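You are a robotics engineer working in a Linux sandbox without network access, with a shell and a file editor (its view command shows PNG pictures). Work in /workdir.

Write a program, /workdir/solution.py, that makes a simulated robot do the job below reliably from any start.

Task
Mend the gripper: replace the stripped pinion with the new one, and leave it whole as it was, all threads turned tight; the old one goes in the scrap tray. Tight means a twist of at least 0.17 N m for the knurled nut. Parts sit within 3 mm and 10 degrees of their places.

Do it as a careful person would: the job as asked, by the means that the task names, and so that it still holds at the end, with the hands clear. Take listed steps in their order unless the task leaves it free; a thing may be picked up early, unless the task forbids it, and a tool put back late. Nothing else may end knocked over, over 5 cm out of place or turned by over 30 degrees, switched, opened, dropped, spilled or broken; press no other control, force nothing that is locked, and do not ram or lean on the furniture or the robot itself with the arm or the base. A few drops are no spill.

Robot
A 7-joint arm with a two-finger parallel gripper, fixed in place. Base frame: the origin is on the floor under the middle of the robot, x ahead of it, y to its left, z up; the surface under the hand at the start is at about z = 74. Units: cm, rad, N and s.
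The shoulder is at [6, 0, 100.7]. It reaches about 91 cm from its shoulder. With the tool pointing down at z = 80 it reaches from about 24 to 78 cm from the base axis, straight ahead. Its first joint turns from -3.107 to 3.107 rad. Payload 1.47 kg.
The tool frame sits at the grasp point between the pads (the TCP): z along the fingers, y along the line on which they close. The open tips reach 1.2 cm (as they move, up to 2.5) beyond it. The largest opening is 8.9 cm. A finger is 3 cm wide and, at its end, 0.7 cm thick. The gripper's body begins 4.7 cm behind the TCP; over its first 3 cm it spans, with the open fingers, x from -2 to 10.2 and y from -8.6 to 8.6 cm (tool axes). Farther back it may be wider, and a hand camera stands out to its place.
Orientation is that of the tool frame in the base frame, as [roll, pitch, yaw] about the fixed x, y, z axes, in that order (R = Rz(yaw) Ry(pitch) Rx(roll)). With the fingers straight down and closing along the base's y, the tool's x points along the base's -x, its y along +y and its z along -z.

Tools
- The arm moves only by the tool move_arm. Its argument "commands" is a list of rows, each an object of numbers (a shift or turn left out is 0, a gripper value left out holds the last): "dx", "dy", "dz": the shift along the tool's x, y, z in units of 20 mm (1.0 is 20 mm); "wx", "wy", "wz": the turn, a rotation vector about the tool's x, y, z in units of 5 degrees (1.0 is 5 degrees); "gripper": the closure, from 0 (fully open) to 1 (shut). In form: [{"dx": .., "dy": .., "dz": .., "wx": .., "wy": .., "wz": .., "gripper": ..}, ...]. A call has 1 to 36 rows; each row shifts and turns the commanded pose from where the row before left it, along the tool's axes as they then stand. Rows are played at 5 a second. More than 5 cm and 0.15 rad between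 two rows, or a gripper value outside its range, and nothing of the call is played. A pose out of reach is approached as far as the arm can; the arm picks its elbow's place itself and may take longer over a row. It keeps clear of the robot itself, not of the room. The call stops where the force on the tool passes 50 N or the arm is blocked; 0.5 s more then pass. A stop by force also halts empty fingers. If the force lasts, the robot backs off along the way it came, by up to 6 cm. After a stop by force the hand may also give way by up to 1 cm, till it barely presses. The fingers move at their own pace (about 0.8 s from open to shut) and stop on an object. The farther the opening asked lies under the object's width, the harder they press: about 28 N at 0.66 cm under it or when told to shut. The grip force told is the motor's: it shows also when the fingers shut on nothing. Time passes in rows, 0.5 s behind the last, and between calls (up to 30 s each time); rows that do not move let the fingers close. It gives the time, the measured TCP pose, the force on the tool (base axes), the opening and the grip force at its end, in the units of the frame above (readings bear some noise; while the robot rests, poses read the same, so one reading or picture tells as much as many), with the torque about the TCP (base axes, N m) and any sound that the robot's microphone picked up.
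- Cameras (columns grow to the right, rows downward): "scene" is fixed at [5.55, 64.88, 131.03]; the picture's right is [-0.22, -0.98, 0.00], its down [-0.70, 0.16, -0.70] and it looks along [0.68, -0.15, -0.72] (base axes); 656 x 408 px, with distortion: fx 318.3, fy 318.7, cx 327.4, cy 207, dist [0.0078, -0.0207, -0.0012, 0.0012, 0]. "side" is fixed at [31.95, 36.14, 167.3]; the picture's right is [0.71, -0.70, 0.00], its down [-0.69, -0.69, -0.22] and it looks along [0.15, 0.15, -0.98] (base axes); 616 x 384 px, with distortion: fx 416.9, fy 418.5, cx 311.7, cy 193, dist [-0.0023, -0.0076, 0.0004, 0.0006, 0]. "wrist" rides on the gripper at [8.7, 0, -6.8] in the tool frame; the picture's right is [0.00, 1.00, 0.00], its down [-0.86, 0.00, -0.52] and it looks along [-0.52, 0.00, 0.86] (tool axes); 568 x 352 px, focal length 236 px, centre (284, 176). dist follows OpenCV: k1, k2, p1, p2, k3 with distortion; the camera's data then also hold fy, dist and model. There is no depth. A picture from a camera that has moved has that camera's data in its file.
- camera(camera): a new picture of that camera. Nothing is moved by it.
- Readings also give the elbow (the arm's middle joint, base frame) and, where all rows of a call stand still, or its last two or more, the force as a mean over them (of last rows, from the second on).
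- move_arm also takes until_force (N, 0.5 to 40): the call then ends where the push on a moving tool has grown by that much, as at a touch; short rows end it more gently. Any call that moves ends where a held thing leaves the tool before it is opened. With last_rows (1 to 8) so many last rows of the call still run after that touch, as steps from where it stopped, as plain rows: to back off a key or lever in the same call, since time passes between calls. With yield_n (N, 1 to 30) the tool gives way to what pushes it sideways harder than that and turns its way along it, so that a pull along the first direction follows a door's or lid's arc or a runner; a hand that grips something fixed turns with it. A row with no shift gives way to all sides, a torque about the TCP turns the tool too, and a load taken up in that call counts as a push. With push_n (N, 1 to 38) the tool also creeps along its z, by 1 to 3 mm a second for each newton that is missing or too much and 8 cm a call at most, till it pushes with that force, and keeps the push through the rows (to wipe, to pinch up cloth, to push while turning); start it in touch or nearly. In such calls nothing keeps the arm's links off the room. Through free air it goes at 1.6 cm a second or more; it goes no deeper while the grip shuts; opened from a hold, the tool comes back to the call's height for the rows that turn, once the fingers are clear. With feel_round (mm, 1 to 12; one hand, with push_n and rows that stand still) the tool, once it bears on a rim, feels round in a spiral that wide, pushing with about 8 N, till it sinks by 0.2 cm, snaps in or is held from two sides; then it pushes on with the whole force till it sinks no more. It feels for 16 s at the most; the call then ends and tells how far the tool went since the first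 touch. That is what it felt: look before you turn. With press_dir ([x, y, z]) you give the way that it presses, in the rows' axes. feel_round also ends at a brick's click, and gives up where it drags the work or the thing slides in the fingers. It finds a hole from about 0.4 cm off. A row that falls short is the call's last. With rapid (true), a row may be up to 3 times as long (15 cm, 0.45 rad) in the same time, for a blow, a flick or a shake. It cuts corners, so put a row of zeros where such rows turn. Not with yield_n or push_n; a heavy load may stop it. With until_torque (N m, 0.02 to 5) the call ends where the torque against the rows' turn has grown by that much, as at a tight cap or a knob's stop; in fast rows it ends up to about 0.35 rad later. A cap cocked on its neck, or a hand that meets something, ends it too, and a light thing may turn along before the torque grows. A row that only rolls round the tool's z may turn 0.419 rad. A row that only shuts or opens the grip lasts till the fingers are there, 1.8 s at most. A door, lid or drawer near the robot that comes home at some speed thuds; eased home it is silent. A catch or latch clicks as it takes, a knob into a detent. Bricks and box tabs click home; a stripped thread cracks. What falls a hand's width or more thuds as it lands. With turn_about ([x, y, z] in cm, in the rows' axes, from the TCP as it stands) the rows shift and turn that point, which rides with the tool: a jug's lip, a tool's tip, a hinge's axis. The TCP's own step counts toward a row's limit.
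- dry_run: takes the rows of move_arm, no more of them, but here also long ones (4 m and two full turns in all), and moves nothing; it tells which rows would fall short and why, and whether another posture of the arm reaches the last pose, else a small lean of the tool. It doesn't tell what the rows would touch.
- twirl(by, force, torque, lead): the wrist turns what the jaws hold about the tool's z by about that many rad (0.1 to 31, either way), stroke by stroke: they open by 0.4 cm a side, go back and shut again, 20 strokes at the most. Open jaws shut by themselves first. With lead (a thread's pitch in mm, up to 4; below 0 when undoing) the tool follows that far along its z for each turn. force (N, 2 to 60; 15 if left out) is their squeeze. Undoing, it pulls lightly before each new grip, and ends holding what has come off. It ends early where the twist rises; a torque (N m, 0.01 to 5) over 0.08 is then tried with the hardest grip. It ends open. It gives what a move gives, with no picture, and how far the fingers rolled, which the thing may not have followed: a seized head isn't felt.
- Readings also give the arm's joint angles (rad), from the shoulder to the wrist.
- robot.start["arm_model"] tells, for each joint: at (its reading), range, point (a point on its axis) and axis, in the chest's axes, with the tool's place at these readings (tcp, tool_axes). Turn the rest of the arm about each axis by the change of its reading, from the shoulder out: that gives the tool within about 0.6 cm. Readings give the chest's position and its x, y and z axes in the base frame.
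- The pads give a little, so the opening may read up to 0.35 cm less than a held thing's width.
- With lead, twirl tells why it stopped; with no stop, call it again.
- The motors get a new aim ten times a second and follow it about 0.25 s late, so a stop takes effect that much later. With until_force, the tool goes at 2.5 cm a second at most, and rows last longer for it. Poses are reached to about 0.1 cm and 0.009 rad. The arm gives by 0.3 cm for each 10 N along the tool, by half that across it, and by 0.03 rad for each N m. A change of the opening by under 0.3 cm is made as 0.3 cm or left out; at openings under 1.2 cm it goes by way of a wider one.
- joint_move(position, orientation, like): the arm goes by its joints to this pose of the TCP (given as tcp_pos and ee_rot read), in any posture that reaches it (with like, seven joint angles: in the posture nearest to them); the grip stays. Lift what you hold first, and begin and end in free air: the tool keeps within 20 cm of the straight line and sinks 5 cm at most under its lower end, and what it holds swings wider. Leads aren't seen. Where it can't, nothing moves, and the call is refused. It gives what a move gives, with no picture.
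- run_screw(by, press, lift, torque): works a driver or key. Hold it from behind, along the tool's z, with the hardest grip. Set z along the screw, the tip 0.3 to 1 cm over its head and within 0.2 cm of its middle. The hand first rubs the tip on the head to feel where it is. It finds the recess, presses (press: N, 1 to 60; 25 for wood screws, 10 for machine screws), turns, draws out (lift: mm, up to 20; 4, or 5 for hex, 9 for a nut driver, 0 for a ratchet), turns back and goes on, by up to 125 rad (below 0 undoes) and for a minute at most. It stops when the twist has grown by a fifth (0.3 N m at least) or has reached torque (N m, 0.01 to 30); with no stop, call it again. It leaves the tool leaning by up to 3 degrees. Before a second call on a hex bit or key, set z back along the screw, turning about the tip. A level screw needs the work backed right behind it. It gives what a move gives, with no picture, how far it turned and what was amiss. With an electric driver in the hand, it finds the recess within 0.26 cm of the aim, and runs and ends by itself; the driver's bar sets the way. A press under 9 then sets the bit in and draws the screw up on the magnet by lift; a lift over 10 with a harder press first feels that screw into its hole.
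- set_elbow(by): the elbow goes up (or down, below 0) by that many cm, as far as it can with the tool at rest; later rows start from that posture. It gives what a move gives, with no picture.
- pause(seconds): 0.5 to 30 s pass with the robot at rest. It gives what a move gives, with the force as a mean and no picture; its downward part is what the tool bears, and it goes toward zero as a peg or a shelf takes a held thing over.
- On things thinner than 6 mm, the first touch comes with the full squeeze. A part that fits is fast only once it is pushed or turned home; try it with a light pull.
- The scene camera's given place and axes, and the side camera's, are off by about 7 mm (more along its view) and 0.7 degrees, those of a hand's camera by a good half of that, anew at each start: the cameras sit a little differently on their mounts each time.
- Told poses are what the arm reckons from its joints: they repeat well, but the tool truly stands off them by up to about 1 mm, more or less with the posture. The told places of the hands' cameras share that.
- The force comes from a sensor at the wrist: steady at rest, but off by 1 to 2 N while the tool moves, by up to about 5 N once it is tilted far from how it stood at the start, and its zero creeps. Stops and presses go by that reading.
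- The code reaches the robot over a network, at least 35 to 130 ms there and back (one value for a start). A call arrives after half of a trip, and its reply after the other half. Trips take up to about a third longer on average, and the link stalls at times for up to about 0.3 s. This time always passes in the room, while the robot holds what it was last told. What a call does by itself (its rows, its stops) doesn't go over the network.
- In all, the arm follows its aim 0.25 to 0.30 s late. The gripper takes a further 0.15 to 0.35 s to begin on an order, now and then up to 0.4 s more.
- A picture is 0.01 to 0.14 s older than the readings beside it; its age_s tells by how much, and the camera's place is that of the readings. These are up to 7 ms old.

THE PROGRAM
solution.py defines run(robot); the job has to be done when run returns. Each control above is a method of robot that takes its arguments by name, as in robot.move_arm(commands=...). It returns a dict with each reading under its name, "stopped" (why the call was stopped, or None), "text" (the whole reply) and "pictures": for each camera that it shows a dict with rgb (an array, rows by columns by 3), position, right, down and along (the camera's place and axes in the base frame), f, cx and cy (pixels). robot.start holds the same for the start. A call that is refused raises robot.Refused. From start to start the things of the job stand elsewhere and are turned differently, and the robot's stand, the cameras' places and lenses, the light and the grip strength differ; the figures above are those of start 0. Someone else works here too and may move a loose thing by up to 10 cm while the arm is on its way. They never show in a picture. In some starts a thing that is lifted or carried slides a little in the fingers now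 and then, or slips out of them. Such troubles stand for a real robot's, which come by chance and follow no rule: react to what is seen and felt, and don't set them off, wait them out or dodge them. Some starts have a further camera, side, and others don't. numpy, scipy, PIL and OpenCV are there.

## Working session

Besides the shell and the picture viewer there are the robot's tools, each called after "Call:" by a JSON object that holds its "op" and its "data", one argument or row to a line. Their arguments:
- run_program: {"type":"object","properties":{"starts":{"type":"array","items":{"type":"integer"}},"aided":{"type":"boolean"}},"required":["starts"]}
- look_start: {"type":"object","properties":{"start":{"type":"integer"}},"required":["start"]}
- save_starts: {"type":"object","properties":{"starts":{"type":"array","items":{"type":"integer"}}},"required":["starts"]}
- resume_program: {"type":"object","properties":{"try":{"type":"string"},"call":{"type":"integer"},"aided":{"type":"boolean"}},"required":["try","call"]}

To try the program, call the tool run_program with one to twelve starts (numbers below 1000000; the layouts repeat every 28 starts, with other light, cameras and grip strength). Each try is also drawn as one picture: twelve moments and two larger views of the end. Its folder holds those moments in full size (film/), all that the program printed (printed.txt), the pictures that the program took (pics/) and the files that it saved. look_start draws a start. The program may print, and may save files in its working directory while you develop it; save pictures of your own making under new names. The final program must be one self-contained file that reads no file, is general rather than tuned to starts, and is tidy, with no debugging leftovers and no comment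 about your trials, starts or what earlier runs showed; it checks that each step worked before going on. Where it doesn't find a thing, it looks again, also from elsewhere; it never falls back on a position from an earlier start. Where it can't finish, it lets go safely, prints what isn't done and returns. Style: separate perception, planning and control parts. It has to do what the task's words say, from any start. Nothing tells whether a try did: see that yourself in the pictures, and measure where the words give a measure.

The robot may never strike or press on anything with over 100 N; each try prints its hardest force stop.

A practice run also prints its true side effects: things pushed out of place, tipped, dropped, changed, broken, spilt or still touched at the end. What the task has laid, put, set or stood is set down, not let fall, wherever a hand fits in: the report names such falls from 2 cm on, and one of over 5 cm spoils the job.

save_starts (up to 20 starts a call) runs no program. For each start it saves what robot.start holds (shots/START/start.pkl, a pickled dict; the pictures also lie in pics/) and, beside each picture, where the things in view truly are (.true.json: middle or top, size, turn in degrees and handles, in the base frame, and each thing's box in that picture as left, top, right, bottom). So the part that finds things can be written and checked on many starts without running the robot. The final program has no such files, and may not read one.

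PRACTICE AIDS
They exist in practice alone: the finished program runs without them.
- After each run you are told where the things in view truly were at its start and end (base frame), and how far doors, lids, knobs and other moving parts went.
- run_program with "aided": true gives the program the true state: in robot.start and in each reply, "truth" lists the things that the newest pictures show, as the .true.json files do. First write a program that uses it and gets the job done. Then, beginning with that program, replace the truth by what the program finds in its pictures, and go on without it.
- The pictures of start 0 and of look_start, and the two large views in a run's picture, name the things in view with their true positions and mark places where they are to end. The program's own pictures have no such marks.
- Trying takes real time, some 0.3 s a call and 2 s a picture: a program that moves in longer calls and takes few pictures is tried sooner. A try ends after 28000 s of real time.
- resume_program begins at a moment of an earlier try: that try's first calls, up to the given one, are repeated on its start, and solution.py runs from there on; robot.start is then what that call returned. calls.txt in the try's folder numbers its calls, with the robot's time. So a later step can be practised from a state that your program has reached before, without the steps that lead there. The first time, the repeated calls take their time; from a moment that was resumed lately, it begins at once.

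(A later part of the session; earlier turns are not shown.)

```bash
cd /workdir/dev; wc -l p*.py; cat build.sh; cat p0_head.py p1_parts.py p2_view.py
```

```text
  145 p0_head.py
  116 p1_parts.py
   99 p2_view.py
  131 p3_fit.py
  223 p4_find.py
  193 p5_plan.py
  124 p6_ctl.py
  432 p7_job.py
   28 pl.py
 1491 total
#!/bin/bash
# build.sh [extra files...] ; no argument = final file
cd /workdir/dev; cat p0_head.py p1_parts.py p2_view.py p3_fit.py p4_find.py p5_plan.py p6_ctl.py p7_job.py "$@" > ../solution.py; python3 -c "import ast;ast.parse(open('../solution.py').read())"; wc -l ../solution.py
"""Replace the stripped pinion of a rack-and-pinion gripper.

Sections: geometry, perception, planning, control, and the job itself.
Lengths are in cm, angles in rad, forces in N; places are in the base frame.
"""
from copy import copy
from dataclasses import dataclass

import cv2
import numpy as np
from scipy.optimize import least_squares
from scipy.spatial.transform import Rotation

# ============================================================== geometry

UP = np.array([0.0, 0.0, 1.0])
FLAT = np.array([1.0, 1.0, 0.0])
ZERO = np.zeros(3)


def wrap(angle, period=2 * np.pi):
    return (angle + period / 2) % period - period / 2


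def along(angle):
    return np.array([np.cos(angle), np.sin(angle), 0.0])


def at(point, z):
    return np.array([point[0], point[1], z], float)


def apart(a, b):
    """Horizontal distance."""
    return np.linalg.norm((np.asarray(a) - b)[..., :2], axis=-1)


def spin(vector):
    return Rotation.from_rotvec(vector).as_matrix()


def turn_of(axes):
    return Rotation.from_matrix(axes).as_rotvec()


def tilt_to(direction):
    """The shortest turn that takes the vertical to a direction."""
    axis = np.cross(UP, direction)
    size = np.linalg.norm(axis)
    return axis / size * np.arctan2(size, direction[2]) if size > 1e-9 else ZERO


@dataclass
class Pose:
    p: np.ndarray
    axes: np.ndarray

    @staticmethod
    def level(p, yaw=0.0):
        return Pose(np.array(p, float), spin(yaw * UP))

    def __call__(self, points):
        return np.asarray(points, float) @ self.axes.T + self.p

    def __matmul__(self, other):
        return Pose(self(other.p), self.axes @ other.axes)

    def inverse(self):
        return Pose(-self.axes.T @ self.p, self.axes.T)

    def nudged(self, change):
        """Shifted by change[:3] and turned about its own origin by change[3:]."""
        return Pose(self.p + change[:3], spin(change[3:]) @ self.axes)

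    def shifted(self, shift):
        return Pose(self.p + shift, self.axes)

    def turned(self, angle):
        """Turned about its own z."""
        return Pose(self.p, self.axes @ spin(angle * UP))

    @property
    def tilt(self):
        return tilt_to(self.axes[:, 2])

    @property
    def yaw(self):
        x = spin(-self.tilt) @ self.axes[:, 0]
        return np.arctan2(x[1], x[0])

    @property
    def lean(self):
        return np.arccos(np.clip(self.axes[2, 2], -1, 1))


def circle(radius, z, count=32):
    return np.array([radius * along(a) + z * UP for a in np.arange(count) * 2 * np.pi / count])


def rectangle(length, width, z):
    return np.array([[x * length / 2, y * width / 2, z] for x, y in ((1, -1), (1, 1), (-1, 1), (-1, -1))])


def prism(outline, height):
    return np.vstack([outline, outline + height * UP])


def block(xs, ys, zs):
    return np.array([[x, y, z] for x in xs for y in ys for z in zs], float)


def rim(outline, spacing, corner=0.0):
    """Short segments along a closed, anticlockwise outline, leaving out its corners."""
    segments = []
    for a, b in zip(outline, np.roll(outline, -1, 0)):
        length = np.linalg.norm(b - a)
        way = (b - a) / length
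        count = max(1, round((length - 2 * corner) / spacing))
        for s in corner + (np.arange(count) + 0.5) * (length - 2 * corner) / count:
            segments.append([a + way * s, a + way * (s + 0.01)])
    return np.array(segments)


def disc(radius):
    """A round kernel; the radius is in cells."""
    return cv2.getStructuringElement(cv2.MORPH_ELLIPSE, (2 * round(radius) + 1,) * 2)


class Grid:
    """Square cells on the level plane through a place."""

    CELL = 0.4

    def __init__(self, centre, half_width):
        count = round(half_width / self.CELL)
        x, y = np.meshgrid(*[np.arange(-count, count + 1) * self.CELL] * 2)
        self.places = centre + np.dstack([x, y, 0 * x])
        self.shape = x.shape

    def cells(self, points):
        """Columns and rows."""
        return np.rint((points - self.places[0, 0])[..., :2] / self.CELL).astype(np.int32)

    def footprint(self, points):
        return cv2.fillConvexPoly(np.zeros(self.shape, np.uint8), cv2.convexHull(self.cells(points)), 1)


# ------------------------------------------------------------- the parts
# A part's own frame has its origin in the middle of its foot and z along its axis.
# The body's frame is that of the cover when it lies in place.

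TABLE_Z = 74.0      # roughly; a touch measures it
BODY_TOP = 4.3      # over the table
PINION_SEAT = np.array([0.0, 0.0, -1.1])
NUT_SEATS = [np.array([5.6, 0.0, 0.4]), np.array([-5.6, 0.0, 0.4])]
STUD_LENGTH = 1.4   # over a nut's seat
THREAD_LENGTH = 0.6  # from a tight nut to a loose one
THREAD_PITCH = 0.1
TRAY_FLOOR = 0.4
TEETH = 12


@dataclass
class Edge:
    """An outline, as anticlockwise segments, across which a channel of a picture steps."""
    segments: np.ndarray
    channel: str
    step: float             # least step from outside to inside, with its sign
    wall: float = 0.0       # depth of the wall that hangs from it, if that counts as inside


@dataclass
class Part:
    name: str
    colour: str
    solids: list            # convex point sets that make up its shape
    edges: list
    radius: float
    height: float
    period: float = 0.0     # turn after which it looks the same; 0 if round
    grip_width: float = 0.0
    grip_height: float = 0.0  # of the TCP over its foot
    stances: tuple = ()     # how far its axis leans in the ways that it may come to rest

    @property
    def points(self):
        return np.vstack(self.solids)

    @property
    def middle(self):
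        return 0.4 * self.height * UP

    @property
    def oblong(self):
        return self.period == np.pi


def pinion(name, colour):
    tooth = np.array([[1.1, -0.17, 0], [1.4, -0.12, 0], [1.67, -0.06, 0],
                      [1.67, 0.06, 0], [1.4, 0.12, 0], [1.1, 0.17, 0]])
    teeth = [prism(Pose.level(ZERO, k * 2 * np.pi / TEETH)(tooth), 1.05) for k in range(TEETH)]
    return Part(name, colour, teeth + [prism(circle(1.18, 0), 1.05), prism(circle(0.77, 0), 3.0)],
                [Edge(rim(circle(0.75, 3.0, 12), 1), 'lightness', 0.08),
                 Edge(rim(circle(0.33, 3.0, 20), 1), 'lightness', -0.08)],
                radius=1.7, height=3.0, period=2 * np.pi / TEETH, grip_width=1.6, grip_height=3.8,
                stances=(0.0, np.pi / 2, 2.0, np.pi))


NEW_PINION = pinion('new pinion', 'brass')
OLD_PINION = pinion('stripped pinion', 'cream')
NUT = Part('knurled nut', 'black', [prism(circle(1.2, 0.5), 1.0), prism(circle(0.65, 0), 0.5)],
           [Edge(rim(circle(1.17, 1.5), 1), 'brightness', -0.1, wall=1.0),
            Edge(rim(circle(0.36, 1.5, 8), 1), 'brightness', -0.03)],
           radius=1.2, height=1.5, grip_width=2.4, grip_height=2.75, stances=(0.0, 0.75, np.pi / 2))
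COVER = Part('cover', 'blue', [prism(rectangle(13.2, 6.8, 0), 0.4), prism(circle(1.4, 0), 1.8)],
             [Edge(rim(rectangle(13.2, 6.8, 0.4), 0.3, 0.5), 'blueness', 0.12),
              Edge(rim(circle(0.85, 1.83, 24), 1), 'blueness', -0.08)],
             radius=7.4, height=1.8, period=np.pi, grip_width=2.8, grip_height=3.1, stances=(0.0,))
TRAY = Part('scrap tray', 'red', [prism(rectangle(12, 10, 0), 2.8)], [], radius=7.8, height=2.8, period=np.pi)
TRAY_WALLS = [block(xs, ys, (0, TRAY.height)) for side in (1, -1)
              for xs, ys in (((-6, 6), (side * 4.4, side * 5)), ((side * 5.4, side * 6), (-5, 5)))]
BODY = Part('gripper body', 'metal', [prism(rectangle(13.2, 6.8, -0.4), 0.4)],
            [Edge(rim(rectangle(13.2, 6.8, 0), 0.25, 0.2), 'lightness', 0.1)], radius=10, height=0.0, period=np.pi)
HOUSING = block((-6.6, 6.6), (-3.4, 3.4), (-3.7, 0))
BASE_PLATE = block((-8, 8), (-5, 5), (-BODY_TOP, -3.7))
JAWS = [block((side * 2.6, side * 4.4), (-9.2, -3.4), (-3.5, -0.1)) for side in (1, -1)]
FITTINGS = [block((-2, 2), (3.4, 4.8), (-3.7, 0)), block((-7.9, 7.9), (1.2, 2.2), (-2.6, -1.6)),
            *(prism(circle(0.3, 0, 8) + seat, STUD_LENGTH) for seat in NUT_SEATS)]
STUD_TIP = Edge(rim(circle(0.3, STUD_LENGTH - THREAD_LENGTH - 0.2, 24), 1), 'blueness', -0.12)   # over a loose nut's foot


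# -------------------------------------------------------------- the hand
# The hand's frame is the tool's turned over, so that z is up when the fingers point down.

TURNED_OVER = np.diag([1.0, -1.0, -1.0])
WIDEST = 8.9


def finger_reach(opening):
    """How far the finger tips stand beyond the TCP."""
    return np.sqrt(5.5 ** 2 - (opening / 2 - 0.9) ** 2) - 3.01


def finger_solids(opening):
    """The fingers and their links."""
    inner, tip = opening / 2, -finger_reach(opening)
    sections = [[(inner, tip), (inner + 0.7, tip), (inner + 0.7, tip + 5.5), (inner, tip + 5.5)],
                [(inner + 0.4, tip + 2.0), (inner + 1.1, tip + 2.0), (inner + 1.1, tip + 6), (inner + 0.4, tip + 6)],
                [(inner + 0.6, tip + 4.2), (inner + 1.8, tip + 4.2), (6.5, 7.0), (0.6, 7.0)]]
    return [np.array([[x, side * y, z] for x in (-1.5, 1.5) for y, z in section])
            for section in sections for side in (-1, 1)]


def hand_points(opening):
    """Points on the outside of the fingers, the housing, the camera and the wrist."""
    inner, tip = opening / 2, -finger_reach(opening)
    fingers = [[x, side * (inner + y), tip + z] for x in (-1.5, 0, 1.5) for side in (-1, 1)
               for y, z in ((0, 0), (0.7, 0), (1.1, 2.0), (1.8, 4.2))]
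    housing = [[x, y, 4.7] for x in np.linspace(-2, 10.2, 6) for y in np.linspace(-8.6, 8.6, 7)]
    camera = [[12.0, y, 6.8] for y in (-3, 0, 3)]
    return np.vstack([fingers, housing, camera] + [circle(4.5, z, 8) for z in (12, 18, 24)])


# ============================================================ perception

def ramp(value, low, high):
    return np.clip((value - low) / (high - low), 0, 1)


def told_camera(picture):
    axes = np.column_stack([picture['right'], picture['down'], picture['along']])
    return Pose(np.array(picture['position'], float), Rotation.from_matrix(axes).as_matrix())


class View:
    """A picture with the pose of its camera; for the wrist camera also that of the hand."""

    def __init__(self, picture, hand=None, mount=None, opening=None):
        self.focal = np.array([picture['f'], picture.get('fy', picture['f'])])
        self.centre = np.array([picture['cx'], picture['cy']])
        rgb = np.asarray(picture['rgb'], np.float32)
        if picture.get('dist') is not None:
            lens = np.array([[self.focal[0], 0, self.centre[0]], [0, self.focal[1], self.centre[1]], [0, 0, 1]])
            rgb = cv2.undistort(rgb, lens, np.array(picture['dist'], float))
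        self.rgb = cv2.GaussianBlur(rgb, (0, 0), 0.7)
        self.shape = self.rgb.shape[:2]
        self.hand = hand
        self.camera = told_camera(picture) if hand is None else hand @ mount
        self.hidden = np.zeros(self.shape, bool) if hand is None else self.covered(finger_solids(opening), hand)
        self.maps = self._colour_maps()

    def _colour_maps(self):
        """How much each pixel looks like each material, and channels for finding edges."""
        red, green, blue = np.moveaxis(self.rgb + 6, 2, 0)
        warm, cool = np.log(red / green), np.log(blue / green)
        greenish = (warm < -0.1) & (warm > -0.4) & (cool < -0.02) & (cool > -0.35) & (green > 50)
        mat_warm, mat_cool, level = -0.21, -0.13, 135.0
        if greenish.mean() > 0.02:
            mat_warm, mat_cool, level = (np.median(c[greenish]) for c in (warm, cool, green))
        warm, cool = warm - mat_warm, cool - mat_cool
        off_mat = np.hypot(warm, cool)
        bright = np.maximum(np.maximum(red, green), blue) / level
        return {
            'mat': ((off_mat < 0.1) & (green > 0.4 * level)).astype(np.float32),
            'blue': ramp(cool - warm, 0.4, 0.9),
            'brass': ramp(warm - cool, 0.2, 0.75) * ramp(warm, 0.9, 0.7),
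            'red': ramp(warm + 0.8 * cool, 0.45, 0.85) * ramp(warm, 0.4, 0.7),
            'black': ramp(bright, 0.7, 0.45) * ramp(np.ptp(self.rgb, axis=2) / level, 0.45, 0.3),
            'cream': ramp(warm - cool, 0.14, 0.26) * ramp(warm, 0.08, 0.18) * ramp(warm, 0.7, 0.55)
            * ramp(cool, -0.45, -0.3) * ramp(bright, 0.25, 0.4),
            'metal': ramp(warm, 0.06, 0.14) * ramp(warm, 0.45, 0.35) * ramp(cool, 0, 0.08) * ramp(bright, 0.7, 0.9),
            'blueness': (blue - red) / level,
            'lightness': red / level,
            'brightness': bright,
        }

    def project(self, points, camera=None):
        local = (camera or self.camera).inverse()(points)
        return self.centre + self.focal * local[..., :2] / np.maximum(local[..., 2:], 0.5)

    def sees(self, pixels):
        u, v = np.moveaxis(np.rint(pixels).astype(int), -1, 0)
        inside = (u > 2) & (v > 2) & (u < self.shape[1] - 3) & (v < self.shape[0] - 3)
        return inside & ~self.hidden[np.where(inside, v, 0), np.where(inside, u, 0)]

    def sample(self, name, pixels):
        grid = np.asarray(pixels, np.float32).reshape(-1, pixels.shape[-2], 2)
        values = cv2.remap(self.maps[name], grid, None, cv2.INTER_LINEAR, borderMode=cv2.BORDER_REPLICATE)
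        return values.reshape(pixels.shape[:-1])

    def colour_at(self, name, places):
        """A colour map at some places, and whether each of them is in sight."""
        pixels = self.project(places)
        return self.sample(name, pixels), self.sees(pixels)

    def silhouette(self, solids, pose, box, fine=4):
        """How much of each pixel of a box (left, top, right, bottom) some solids cover."""
        size = (box[2] - box[0], box[3] - box[1])
        canvas = np.zeros((size[1] * fine, size[0] * fine), np.uint8)
        corners = (self.project(pose(np.vstack(solids))) - box[:2] + 0.5) * fine - 0.5
        corners = np.rint(np.clip(corners, -8000, 8000) * 16).astype(np.int32)
        for points in np.split(corners, np.cumsum([len(s) for s in solids])[:-1]):
            cv2.fillConvexPoly(canvas, cv2.convexHull(points), 255, shift=4)
        return cv2.resize(canvas, size, interpolation=cv2.INTER_AREA) / np.float32(255)

    def covered(self, solids, pose, margin=2):
        """The pixels of some solids, and those within a margin of them."""
        inside = self.silhouette(solids, pose, np.array([0, 0, *self.shape[::-1]]), fine=1)
        return cv2.dilate(inside, disc(margin)) > 0

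    def without(self, pixels):
        view = copy(self)
        view.hidden = self.hidden | pixels
        return view

    def box_round(self, solids, pose, margin):
        pixels = self.project(pose(np.vstack(solids)))
        limit = np.array(self.shape[::-1])
        low = np.clip(pixels.min(0) - margin, 0, limit - 2)
        return np.concatenate([low, np.clip(pixels.max(0) + margin, low + 2, limit)]).astype(int)
```

```bash
cd /workdir/dev; cat p3_fit.py p4_find.py
```

```text
# ------------------------------------------------- fitting models to views

def freedoms(shifts=(), turns=()):
    """The ways in which a fit may move a pose; a vector's length is how far that is likely."""
    return np.array([[*s, 0, 0, 0] for s in shifts] + [[0, 0, 0, *t] for t in turns], float).T


SLIDE = freedoms([(3, 0, 0), (0, 3, 0)])
SLIDE_AND_TURN = freedoms([(3, 0, 0), (0, 3, 0)], [(0, 0, 1)])
SHIFT = freedoms(2 * np.eye(3))
SHIFT_AND_TURN = freedoms(2 * np.eye(3), [(0, 0, 1)])
ANY_WAY = freedoms(2 * np.eye(3), 0.5 * np.eye(3))


class EdgeMatch:
    """Where a view shows the points of an edge, looked for near where a pose puts them."""

    def __init__(self, view, edge, pose, reach):
        segments = edge.segments.copy()
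        outward = np.cross(segments[:, 1] - segments[:, 0], UP)
        facing = np.sum((pose.inverse()(view.camera.p) - segments[:, 0]) * outward, 1) > 0
        segments[facing, :, 2] -= edge.wall
        pixels = view.project(pose(segments))
        way = pixels[:, 1] - pixels[:, 0]
        normals = way[:, ::-1] * [-1, 1] / np.maximum(np.linalg.norm(way, axis=1, keepdims=True), 1e-9)
        offsets = np.arange(-reach - 1.5, reach + 1.6, 0.5)
        profiles = view.sample(edge.channel, pixels[:, :1] + offsets[:, None] * normals[:, None])
        steps = (profiles[:, :-4] - profiles[:, 4:]) / edge.step
        peak = steps[:, 1:-1].argmax(1) + 1
        before, top, after = (steps[np.arange(len(peak)), peak + k] for k in (-1, 0, 1))
        offset = offsets[2:-2][peak] + 0.25 * (before - after) / np.minimum(before - 2 * top + after, -1e-6)
        found = pixels[:, 0] + offset[:, None] * normals
        visible = view.sees(pixels[:, 0])
        good = visible & (top > 1) & (top >= before) & (top >= after)
        good[good] = view.sees(found[good])
        self.view, self.visible = view, visible.sum()
        self.points, self.found, self.normals = segments[good, 0], found[good], normals[good]

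    def errors(self, pose, camera=None):
        return np.sum((self.view.project(pose(self.points), camera) - self.found) * self.normals, 1)


def agreement(matches, pose):
    """The share of the visible edge points that lie where the pose puts them."""
    close = sum(np.sum(np.abs(m.errors(pose)) < 1.0) for m in matches)
    return close / max(sum(m.visible for m in matches), 12)


def fit_edges(views, edges, pose, ways, reaches=(6, 3, 1.5)):
    """The pose at which some edges fall on those in the views, and how well they do."""
    x = np.zeros(ways.shape[1])
    for reach in reaches:
        matches = [EdgeMatch(v, e, pose.nudged(ways @ x), reach) for v in views for e in edges]

        def residuals(x):
            moved = pose.nudged(ways @ x)
            return np.concatenate([m.errors(moved) for m in matches] + [0.5 * x])

        x = least_squares(residuals, x, loss='cauchy', f_scale=0.25 * reach).x
    pose = pose.nudged(ways @ x)
    return pose, agreement(matches, pose)


class ShapeMatch:
    """A part's silhouette against the patch of its colour in a view."""

    def __init__(self, view, part, pose):
        self.view, self.part = view, part
        self.box = box = view.box_round(part.solids, pose, 9)
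        window = np.s_[box[1]:box[3], box[0]:box[2]]
        self.visible = (~view.hidden[window]).astype(np.float32)
        self.seen = view.maps[part.colour][window] * self.visible
        self.fine = 4 if self.seen.size < 20000 else 2

    def drawn(self, pose):
        covered = self.view.silhouette(self.part.solids, pose, self.box, self.fine)
        return cv2.GaussianBlur(covered, (0, 0), 0.7) * self.visible

    def errors(self, pose, blur):
        return cv2.GaussianBlur(self.drawn(pose) - self.seen, (0, 0), blur).ravel()

    def overlap(self, pose):
        drawn = self.drawn(pose)
        return np.minimum(drawn, self.seen).sum() / max(np.maximum(drawn, self.seen).sum(), 10)


def fit_shape(views, part, pose, ways, blurs=(2.5, 1.0)):
    """The pose at which a part's silhouette covers its colour in the views, and how well it does."""
    x = np.zeros(ways.shape[1])
    probes = np.diag(0.03 / np.linalg.norm(ways, axis=0))
    for blur in blurs:
        matches = [ShapeMatch(v, part, pose.nudged(ways @ x)) for v in views]

        def residuals(x):
            moved = pose.nudged(ways @ x)
            return np.concatenate([m.errors(moved, blur) for m in matches] + [0.7 * x])

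        def slopes(x):
            return np.column_stack([(residuals(x + d) - residuals(x - d)) / (2 * d.sum()) for d in probes])

        x = least_squares(residuals, x, slopes, max_nfev=8, xtol=1e-3, ftol=1e-3).x
    pose = pose.nudged(ways @ x)
    return pose, float(np.mean([m.overlap(pose) for m in matches]))


def best_phase(view, part, pose):
    """The turn about its own axis at which a part's silhouette fits best."""
    match = ShapeMatch(view, part, pose)
    return max((pose.turned(a) for a in np.arange(-4, 4) * part.period / 8), key=match.overlap)


def calibrate(views, mount, cover):
    """The wrist camera's true mount and the cover's pose, from views of the cover in many poses of the hand."""
    ways = freedoms([(0.5, 0, 0), (0, 0.5, 0), (0, 0, 0.5)], 0.01 * np.eye(3))
    x = np.zeros(9)

    def unpack(x):
        return mount.nudged(ways @ x[:6]), cover.nudged(SLIDE_AND_TURN @ x[6:])

    def residuals(x):
        mounted, pose = unpack(x)
        return np.concatenate([m.errors(pose, m.view.hand @ mounted) for m in matches] + [x])

    for reach in (14, 8, 4, 2, 1.5):
        matches = [EdgeMatch(v, e, unpack(x)[1], reach) for v in views for e in COVER.edges]
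        x = least_squares(residuals, x, loss='cauchy', f_scale=0.25 * reach).x
        for view in views:
            view.camera = view.hand @ unpack(x)[0]
    return *unpack(x), agreement(matches, unpack(x)[1])


# --------------------------------------------------------- finding things

def on_mat(views, place, radius, table):
    """The share of mat on a ring round a place."""
    mat, seen = np.array([view.colour_at('mat', circle(radius, table) + place * FLAT) for view in views]).swapaxes(0, 1)
    return (mat * seen).sum() / max(seen.sum(), 8)


def blobs(views, part, foot, half_width, count=5):
    """Upright poses, level with a place and round it, where the part's colour fills about its outline."""
    grid = Grid(foot + part.middle, half_width)
    colour, seen = np.array([view.colour_at(part.colour, grid.places) for view in views]).swapaxes(0, 1)
    colour = (colour * seen).sum(0) / np.maximum(seen.sum(0), 1)
    yaws = np.arange(0, np.pi, np.pi / 12) if part.oblong else [0.0]
    scores = []
    for yaw in yaws:
        inside = Grid(ZERO, part.radius + 2).footprint(Pose.level(ZERO, yaw)(part.points) * 0.85)
        outside = cv2.dilate(inside, disc(5)) - cv2.dilate(inside, disc(2))
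        scores.append(cv2.filter2D(colour, -1, inside / inside.sum() - 0.7 * outside / outside.sum()))
    score, best = np.max(scores, 0), np.argmax(scores, 0)
    for _ in range(count):
        cell = np.unravel_index(score.argmax(), score.shape)
        if score[cell] < 0.33:
            return
        yield Pose.level(grid.places[cell] - part.middle, yaws[best[cell]])
        score[apart(grid.places, grid.places[cell]) < part.radius + 1] = 0


def find_upright(views, part, foot, half_width):
    """Poses and overlaps of all that looks like a part standing level with a place, the best first."""
    found = []
    for pose in blobs(views, part, foot, half_width):
        useful = showing(views, part, pose)
        if useful:
            pose, overlap = fit_shape(useful, part, pose, SLIDE_AND_TURN if part.oblong else SLIDE)
            found.append((pose, overlap - (0.1 if len(useful) == 1 < len(views) else 0.0)))
    return sorted((item for item in found if item[1] > 0.45), key=lambda item: -item[1])


def find_covers(views, near, half_width):
    """Poses and overlaps of all that looks like the cover on its body, which stands on the mat."""
    return [(pose, overlap) for pose, overlap in find_upright(views, COVER, at(near, TABLE_Z + BODY_TOP), half_width)
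            if on_mat(views, pose.p, BODY.radius + 2, TABLE_Z) > 0.25]


def showing(views, part, pose):
    return [view for view in views if ShapeMatch(view, part, pose).overlap(pose) > 0.3]


def find_resting(views, part, guess):
    """The pose of a part that may lie any way up, and its overlap, from close views on different sides."""
    trials = []
    for lean in part.stances:
        for yaw in np.arange(8) * np.pi / 4 if 0 < lean < np.pi else [guess.yaw]:
            axes = spin(yaw * UP) @ spin([0, lean, 0])
            start = Pose(guess(part.middle) - axes @ part.middle, axes)
            trials.append(fit_shape(views, part, start, SHIFT_AND_TURN, blurs=(4, 1.5)))
    pose, overlap = max(trials, key=lambda trial: trial[1])
    if part.oblong or pose.lean > 0.1:
        pose, overlap = fit_shape(views, part, pose, ANY_WAY)
    if part.oblong or pose.lean < 0.1:
        sharper, agreeing = fit_edges(views, part.edges, pose, ANY_WAY if part.oblong else SHIFT)
        pose = sharper if agreeing > 0.45 else pose
    return pose, overlap


def find_held(view, part, pose):
    """The pose of a part in the fingers, and whether it sits there as expected."""
    x, y, z = view.hand.axes.T
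    if part.oblong:
        found, agreeing = fit_edges([view], part.edges, pose, freedoms([x, 0.1 * y, z], [0.05 * x, 0.2 * y, z]),
                                    reaches=(14, 6, 3, 1.5))
        return found, agreeing > 0.6 and found.lean < 0.05
    found, agreeing = fit_edges([view], part.edges, pose, freedoms([x, 0.1 * y]))
    sound = agreeing > (0.5 if part.period else 0.65) and apart(found.p, pose.p) < 0.25
    if part.period:
        gear, overlap = fit_shape([view], part, best_phase(view, part, found), freedoms([x, 0.1 * y], [z]))
        return gear, sound and overlap > 0.75 and apart(gear.p, found.p) < 0.15
    return found, sound


def find_stud(view, seat):
    """A nut's seat on the cover, centred on the stud; the cover has some play round it."""
    found, agreeing = fit_edges([view], [STUD_TIP], seat, SLIDE, reaches=(4, 2, 1.5))
    return found if agreeing > 0.5 and apart(found.p, seat.p) < 0.2 else seat


@dataclass(eq=False)
class Item:
    """One of the things of the job, and where it was last seen."""
    part: Part
    pose: Pose
    lost: bool = False

    @property
    def upright(self):
        return self.pose.lean < 0.5

    def seen_at(self, pose):
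        """Of the poses that look the same, keep the one that is turned least."""
        if self.upright and pose.lean < 0.5:
            turn = self.pose.yaw - pose.yaw
            pose = pose.turned(turn - wrap(turn, np.pi) if self.part.oblong else turn)
        self.pose, self.lost = pose, False


class Scene:
    """What is known of the things of the job."""

    def __init__(self, table, cover):
        self.table = table
        self.body = Item(BODY, cover)
        self.cover = Item(COVER, cover)
        self.nuts = [Item(NUT, cover @ Pose.level(seat)) for seat in NUT_SEATS]
        self.old_pinion = Item(OLD_PINION, cover @ Pose.level(PINION_SEAT))
        self.new_pinion = Item(NEW_PINION, Pose.level(at(cover.p, table)), lost=True)
        self.tray = Item(TRAY, Pose.level(at(cover.p, table)), lost=True)

    def loose_things(self, but):
        things = [self.cover, *self.nuts, self.old_pinion, self.new_pinion, self.tray]
        return [thing for thing in things if thing is not but and not thing.lost]

    def over(self, thing, place, margin=0.0):
        """Whether a place is within the outline of the body, the cover or the tray."""
        local = thing.pose.inverse()(place)
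        return not thing.lost and np.all(np.abs(local[:2]) < thing.part.points.max(0)[:2] + margin)

    def level_at(self, place):
        """The height of what a thing would rest on."""
        levels = [(self.cover, self.cover.pose.p[2] + 0.4), (self.body, self.body.pose.p[2]),
                  (self.tray, self.table + TRAY_FLOOR)]
        return next((level for thing, level in levels if self.over(thing, place)), self.table)

    def stud_under(self, item):
        """The seat of the stud that an upright nut is on, if it is on one."""
        seats = [seat for seat in self.body.pose(NUT_SEATS) if apart(seat, item.pose.p) < 0.5]
        return seats[0] if seats and item.part is NUT and item.upright else None

    def could_be(self, views, item, pose):
        """Whether a look-alike is among the things of the job, and none of the others."""
        twins = [other for other in self.loose_things(item) if other.part is item.part]
        if any(apart(pose.p, twin.pose.p) < 1.5 for twin in twins):
            return False
        return (self.over(self.body, pose.p, 3.0) or self.over(self.tray, pose.p)
                or on_mat(views, pose.p, item.part.radius + 2, self.table) > 0.25)

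    def screened(self, view, item, place=None):
        """A view without what looks like an item, and without the housing if that stands before a place."""
        body = self.body.pose
        housing = view.covered([HOUSING], body, margin=0)
        if item.part is NUT:
            view = view.without(view.covered([BASE_PLATE], body) & ~housing | view.covered(JAWS, body))
            for twin in self.loose_things(item):
                if twin.part is NUT:
                    view = view.without(view.covered(NUT.solids, twin.pose))
        if place is not None:
            spot, camera = body.inverse()([place, view.camera.p])
            beyond = np.abs(spot[:2]) - HOUSING.max(0)[:2]
            wall = beyond.argmax()
            if spot[2] < 0 < beyond[wall] and camera[wall] * np.sign(spot[wall]) < HOUSING.max(0)[wall]:
                view = view.without(housing)
        return view

    def guesses(self, views, item):
        """Rough poses at which views from high up may show an item, the likeliest first."""
        views = [self.screened(view, item) for view in views]
        body = self.body.pose.p
        found = []
        if item is not self.body:
            found += find_upright(views, item.part, at(body, self.table), 50)
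        if item is not self.tray:
            found += find_upright(views, item.part, body, 14 if item.part.oblong else 9)
        found.sort(key=lambda guess: -guess[1])
        return [pose for pose, _ in found if self.could_be(views, item, pose)]

    def track(self, view, item):
        """Bring an item's pose up to date from a close view, or mark it as lost."""
        part = item.part
        view = self.screened(view, item, item.pose(part.middle))
        ways = SLIDE if item.upright and not part.oblong else SLIDE_AND_TURN

        def fit(guess):
            if item.upright and part.edges:
                return fit_edges([view], part.edges, guess, ways)
            pose, overlap = fit_shape([view], part, guess, ways)
            return pose, overlap - 0.15

        fits = [fit(item.pose)]
        if fits[0][1] < 0.6 and item.upright:
            fits += [fit(pose) for pose, _ in find_upright([view], part, item.pose.p, 14)
                     if self.could_be([view], item, pose)]
        pose, quality = max(fits, key=lambda found: found[1])
        item.lost = quality < 0.42
        if not item.lost:
            item.seen_at(pose)
        return not item.lost

    def identify(self, views, item, place):
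        """Find out from close views whether an item is near a place, and how it rests there."""
        part = item.part
        fits = []
        for level in self.table + np.array([0.2, 2.6, 5.0]):
            for guess in blobs([self.screened(view, item) for view in views], part, at(place, level), 14, count=3):
                useful = showing([self.screened(view, item, guess(part.middle)) for view in views], part, guess)
                if len(useful) > 1 and self.could_be(views, item, guess):
                    fits.append((*fit_shape(useful, part, guess, SHIFT_AND_TURN, blurs=(4,)), useful))
        for guess, _, useful in sorted(fits, key=lambda fit: -fit[1] - 0.1 * len(fit[2]))[:2]:
            pose, overlap = find_resting(useful, part, guess)
            if overlap > 0.65 and -1 < pose(part.points)[:, 2].min() - self.table < 8:
                item.seen_at(self._settled(part, pose))
                return True
        return False

    def _settled(self, part, pose):
        """A measured pose, corrected by what the part must rest on."""
        over_level = pose.p[2] - self.level_at(pose.p)
        if pose.lean < 0.1 and abs(over_level) < 0.27:
            return pose.shifted(-over_level * UP)
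        if pose.lean < 0.5 and part is NUT and -0.8 < over_level < 0:
            return pose @ Pose(2 * UP, TURNED_OVER)    # its head is too low: the collar is on top
        return pose
```

```bash
cd /workdir/dev; cat p5_plan.py p6_ctl.py
```

```text
# ============================================================== planning
# The hand's swing is its yaw less the direction from the shoulder to the hand.

CARRY = 11.0        # height of the TCP over the table: what it holds clears the studs
OUTLOOK = 31.0      # height for wide views, over the tallest things
HOVER = 2.3         # over a grasp: the finger tips clear the part
MOST_SWING = 2.6
MOST_LEAN = 1.13    # beyond this the wrist would come down on the table
SWINGS = (1.6, -1.6, 2.3, -2.3, 0.8, -0.8, 0.0)


class Setback(Exception):
    """A step did not work out."""


class Reach:
    """Which poses the arm can take."""

    HAND_LENGTH, WRIST_OFFSET, ARM_LENGTH = 24.7, 7.6, 63.8

    def __init__(self, shoulder):
        self.shoulder = shoulder

    def azimuth(self, place):
        return np.arctan2(*(place - self.shoulder)[1::-1])

    def swing(self, hand):
        return wrap(hand.yaw - self.azimuth(hand.p))

    def reaches(self, hand):
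        up = hand.axes[:, 2]
        wrist = hand.p + self.HAND_LENGTH * up - self.shoulder
        aside = wrist - (wrist @ up) * up
        return np.linalg.norm(wrist - self.WRIST_OFFSET * aside / np.linalg.norm(aside)) <= self.ARM_LENGTH

    def pose(self, place, swing, lean=0.0):
        """The hand at a place, its fingers leaning outward by an angle, or by more if it takes that to get there."""
        azimuth = self.azimuth(place)
        level = spin((azimuth + np.clip(swing, -MOST_SWING, MOST_SWING)) * UP)
        for angle in np.arange(lean, MOST_LEAN + 0.02, 0.02):
            hand = Pose(place, spin(angle * along(azimuth - np.pi / 2)) @ level)
            if self.reaches(hand):
                break
        return hand


class Planner:
    """Chooses poses for the hand, by a map of how high things stand on the table."""

    TALL = 30.0     # anything unknown

    def __init__(self, scene, reach, views):
        self.scene, self.reach = scene, reach
        self.grid = Grid(at(scene.body.pose.p, scene.table), 50)
        places = self.grid.places
        mat, seen = np.array([view.colour_at('mat', places) for view in views]).swapaxes(0, 1)
        covered = (seen * mat).max(0) < 0.5
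        self.bare = ~covered & ((seen * (1 - mat)).max(0) < 0.5)
        self.fixed = np.where(covered, self.TALL, 0.0)
        table_top = cv2.erode(self.grid.footprint(places[self.bare]), disc(3)) > 0
        self.fixed[~table_top & (apart(places, reach.shoulder) < apart(scene.body.pose.p, reach.shoulder))] = 0.0
        for thing in (scene.new_pinion, scene.tray, scene.body):
            self.fixed[apart(places, thing.pose.p) < thing.part.radius + 2] = 0.0

    def heights(self, but):
        scene, heights = self.scene, self.fixed.copy()
        solids = [scene.body.pose(solid) for solid in (HOUSING, BASE_PLATE, *JAWS, *FITTINGS)]
        for thing in scene.loose_things(but):
            solids += [thing.pose(solid) for solid in (TRAY_WALLS if thing is scene.tray else thing.part.solids)]
        for points in solids:
            under = self.grid.footprint(points) > 0
            heights[under] = np.maximum(heights[under], points[:, 2].max() - scene.table)
        return heights

    def _depths(self, points, heights):
        """How far some points lie under the map."""
        columns, rows = np.clip(self.grid.cells(points), 0, len(heights) - 1).T
        return heights[rows, columns] + self.scene.table - points[:, 2]

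    def clearest(self, hands, opening, item):
        """The first of some poses among those in which the hand keeps farthest from everything but an item."""
        heights = self.heights(item)
        margins = [(cv2.dilate(heights, disc(margin / Grid.CELL)), weight)
                   for margin, weight in ((0.0, 30), (0.8, 5), (2.0, 1))]
        outside = hand_points(opening)

        def nearness(hand):
            return sum(weight * np.sum(self._depths(hand(outside), grown) > 0) for grown, weight in margins)

        return min(hands, key=nearness)

    def hanging(self, place, swing, lean=0.0):
        """A pose of the hand at a place that it can also take at carrying height."""
        return Pose(place, self.reach.pose(at(place, self.scene.table + CARRY), swing, lean).axes)

    def viewpoints(self, item, place):
        """Three poses for close views of a place from different sides."""
        above = at(place, self.scene.table + CARRY + 1)
        return [self.clearest([self.reach.pose(above, swing) for swing in swings], WIDEST, item)
                for swings in ((2.1, 2.5, 1.6), (0.0, 0.7, -0.7, 1.2, -1.2), (-2.1, -2.5, -1.6))]

    def opening_for(self, item):
        return (item.part.grip_width if item.upright else 2 * item.part.radius) + 1.6

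    def grasp(self, item, swing=None):
        """The pose of the hand for taking an item."""
        opening, heights = self.opening_for(item), self.heights(item)
        usual = self._grasps_upright(item, swing) if item.upright else self._grasps_lying(item)
        for hands in (usual, self._grasps_cramped(item)):
            lifts = [(hand, self._depths(hand(hand_points(opening)), heights).max() + 0.15) for hand in hands]
            free = [hand.shifted(max(lift, 0) * UP) for hand, lift in lifts if lift < 0.7 or swing is not None]
            if free:
                return self.clearest(free, opening, item)
        raise Setback(f'there is no room for the fingers round the {item.part.name}')

    def _grasps_upright(self, item, swing):
        pinch = item.pose((item.part.grip_height - 1.8) * UP)
        swings = SWINGS
        if swing is not None:
            swings = [swing]
        elif item.part.oblong:
            swing = wrap(item.pose.yaw + np.pi / 2 - self.reach.azimuth(pinch))
            swings = [swing if abs(swing) < MOST_SWING else wrap(swing + np.pi)]
        elif self.hanging(pinch, 0.0).lean > 0.01:
            swings = (MOST_SWING, -MOST_SWING, 0.0)
        for swing in swings:
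            hand = self.hanging(pinch, swing)
            yield Pose(hand(1.8 * UP) + 1.5 * np.sin(hand.lean) * UP, hand.axes)

    def _grasps_lying(self, item):
        """With the part's top toward the hand's x, so that leaning the hand outward stands it up."""
        top = item.pose.axes[:, 2]
        swings = [wrap(np.arctan2(top[1], top[0]) - self.reach.azimuth(item.pose.p))] if top[2] > -0.9 else SWINGS
        for pitch in (0.38, 0.2, 0.0):
            for swing in swings:
                hand = self._astride(item, swing, pitch, 0.5)
                if abs(swing) < MOST_SWING and (pitch == 0.0 or self.reach.reaches(hand.shifted(CARRY * UP))):
                    yield hand

    def _grasps_cramped(self, item):
        """Any grasp that gets a part out of a tight place."""
        top = item.pose.axes[:, 2]
        first = np.arctan2(top[1], top[0]) if abs(top[2]) < 0.9 else self.scene.body.pose.yaw
        turns = np.arange(4) * np.pi / 2 if abs(top[2]) < 0.9 else np.arange(16) * np.pi / 8
        for offset in (0.0, 0.6, -0.6, 1.1, -1.1):
            for swing in wrap(first + turns - self.reach.azimuth(item.pose.p)):
                if abs(swing) < MOST_SWING:
                    yield self._astride(item, swing, 0.0, offset)

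    def _astride(self, item, swing, pitch, offset):
        """The fingers on either side of a part, their tips just over what it rests on."""
        hand = self.hanging(item.pose(item.part.middle), swing) @ Pose(ZERO, spin([0, pitch, 0]))
        hand = Pose(hand([offset, 0, 1.5]), hand.axes)
        floor = item.pose((item.part.grip_height - 2.75) * UP)[2] if item.upright else item.pose(item.part.points)[:, 2].min()
        return hand.shifted((floor + 0.3 - hand(hand_points(2.0))[:, 2].min()) * UP)

    def setting_down(self, item, grip, place, swing, lean=0.0):
        """The pose of the hand in which it, or the item that it holds, first touches a level place."""
        hand = self.hanging(place, swing, lean)
        lowest = hand(np.vstack([grip(item.part.points), hand_points(item.part.grip_width)]))[:, 2].min()
        return hand.shifted(place - at((hand @ grip)(item.part.middle), lowest))

    def parking(self, item, grip):
        """The pose of the hand for setting an item down on the bare mat, as nearly upright as can be."""
        lean, swings = min(grip.lean, MOST_LEAN), [-np.arctan2(grip.axes[1, 2], grip.axes[0, 2] + 0.01)]
        if lean < 0.04 or lean > 0.5 and abs(swings[0]) > 0.5:
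            lean, swings = 0.0, SWINGS
        places = self.grid.places
        room = Grid.CELL * cv2.distanceTransform(np.uint8(self.bare & (self.heights(item) == 0)), cv2.DIST_L2, 5)
        distance = apart(places, self.reach.shoulder)
        cost = (apart(places, self.scene.body.pose.p) + 20 * np.maximum(max(item.part.radius + 1, 4.4) - room, 0)
                + 1000 * ((distance < 36 + 18 * np.sin(lean)) | (distance > 68 + 6 * np.sin(lean))))[::4, ::4].ravel()
        best = [k for k in np.argsort(cost)[:60] if cost[k] < cost.min() + 12]
        hands = [self.setting_down(item, grip, place, swing, lean)
                 for place in places[::4, ::4].reshape(-1, 3)[best] for swing in swings]
        return self.clearest(hands, item.part.grip_width + 1.6, item)

    def scrapping(self, item, grip):
        """The pose of the hand for setting an item down in the tray."""
        place = self.scene.tray.pose(TRAY_FLOOR * UP)
        if self.hanging(place, 0.0).lean > 0.01:
            place = place - along(self.reach.azimuth(place))
        hands = [self.setting_down(item, grip, place, swing) for swing in (2.3, -2.3, *SWINGS)]
        return self.clearest(hands, item.part.grip_width + 1.6, item)

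    def fitting(self, item, grip, seat):
        """The pose of the hand that puts an item on a seat, with the camera square to the body."""
        turn = self.scene.body.pose.yaw + np.pi / 2 - (seat @ grip.inverse()).yaw
        if item.part.period:
            turn -= wrap(turn, item.part.period)
        return seat.turned(turn) @ grip.inverse()


# =============================================================== control

def row(shift=ZERO, turn=ZERO):
    """A row for move_arm from a shift and a turn along the hand's axes."""
    values = [*TURNED_OVER @ shift / 2, *np.degrees(TURNED_OVER @ turn) / 5]
    return dict(zip(('dx', 'dy', 'dz', 'wx', 'wy', 'wz'), map(float, values)))


def closure(opening):
    return {'gripper': float(np.clip(1 - opening / WIDEST, 0, 1))}


def rolling(angle, step=0.4):
    count = int(np.ceil(abs(angle) / step - 1e-9))
    return [row(turn=angle / count * UP) for _ in range(count)]


class Arm:
    """The robot's arm, hand and wrist camera."""

    def __init__(self, robot):
        self.robot = robot
        self.reach = Reach(np.add(robot.start['chest position'], robot.start['arm_model']['point'][0]))
        self._note(robot.start)
        self.mount = self.pose.inverse() @ told_camera(robot.start['pictures']['wrist'])

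    def _note(self, reply):
        axes = Rotation.from_euler('xyz', reply['ee_rot']).as_matrix()
        self.pose = Pose(np.array(reply['tcp_pos'], float), axes @ TURNED_OVER)
        self.opening = reply['gripper_width']
        last_joint = reply['joint angles'][6]
        self.swing = wrap(self.reach.swing(self.pose) + last_joint) - last_joint
        return reply['stopped']

    def _call(self, control, **arguments):
        """Returns why the call was stopped, if it was."""
        try:
            return self._note(control(**arguments))
        except self.robot.Refused as refusal:
            raise Setback(f'the robot refused: {refusal}') from refusal

    def _play(self, rows, **options):
        for first in range(0, len(rows), 36):
            stopped = self._call(self.robot.move_arm, commands=rows[first:first + 36], **options)
            if stopped:
                return stopped
        return None

    def _insist(self, rows, **options):
        stopped = self._play(rows, **options)
        if stopped:
            raise Setback(stopped)

    def look(self):
        return View(self.robot.camera(camera='wrist')['pictures']['wrist'], self.pose, self.mount, self.opening)

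    def grip(self, opening):
        self._play([closure(opening)])

    def go(self, target, opening=None, guard=None):
        """Move in a straight line; with a guard, slowly and only until that force is met."""
        start = self.pose
        first = self.reach.azimuth(start.p) + self.swing
        turn = self.reach.azimuth(target.p) + self.reach.swing(target) - first
        shift, tilt = target.p - start.p, target.tilt - start.tilt
        count = int(max(np.linalg.norm(shift) / (0.5 if guard else 3), (abs(turn) + np.linalg.norm(tilt)) / 0.14)) + 1
        way = [Pose(start.p + t * shift, spin(start.tilt + t * tilt) @ spin((first + t * turn) * UP))
               for t in np.linspace(0, 1, count + 1)]
        steps = [a.inverse() @ b for a, b in zip(way, way[1:])]
        rows = [row(step.p, turn_of(step.axes)) for step in steps] + [row()]
        if opening is not None:
            rows[0].update(closure(opening))
        self._insist(rows, **({'until_force': guard} if guard else {}))
        if np.linalg.norm(self.pose.p - target.p) > 1.5:
            raise Setback('the arm fell short')

    def settle(self, target):
        """Take out the last small errors in yaw and at the foot of a held part, always arriving from above."""
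        foot = -3 * UP
        for _ in range(6):
            shift = self.pose.axes.T @ (FLAT * (target(foot) - self.pose(foot)))
            turn = wrap(target.yaw - self.pose.yaw)
            if np.linalg.norm(shift) < 0.03 and abs(turn) < 0.006:
                return
            self._insist([row(shift + 0.4 * UP, turn * UP), row(-0.4 * UP), row(), row()])

    def probe(self, rise, force):
        """Creep up or down; tell whether something stopped the hand."""
        count = int(abs(rise) / 0.2) + 1
        return bool(self._play([row(self.pose.axes.T @ UP * rise / count)] * count, until_force=force))

    def feel_for_hole(self):
        self._play([row()] * 10, push_n=6, feel_round=3)

    def rock(self, angle):
        """Turn to and fro under a light push."""
        self._play(rolling(angle, 0.03) + rolling(-2 * angle, 0.03) + rolling(angle, 0.03), push_n=4)

    def twist(self, angle, torque=None):
        """Shut the fingers and turn, gently at first; tell whether a torque stopped the turn."""
        start = np.copysign(0.4, angle)
        rows = [closure(0)] + rolling(start, 0.1) + rolling(angle - start)
        return bool(self._play(rows, **({'until_torque': torque} if torque else {})))

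    def wind_back(self, angle, opening, rise):
        self._insist([closure(opening)] + rolling(angle) + [row(rise * UP)])

    def comes_free(self):
        """Pull lightly on what the fingers hold; go back if it is fast."""
        height = self.pose.p[2]
        if not self.probe(0.5, 4):
            return True
        self._insist([row((height - self.pose.p[2]) * UP), row()])
        return False

    def twirl_tight(self, torque):
        """Run a thread home; tell whether the twist reached a torque."""
        for _ in range(4):
            stopped = self._call(self.robot.twirl, by=20, force=20, lead=10 * THREAD_PITCH, torque=torque)
            if stopped:
                return 'torque asked' in stopped
        return False
```

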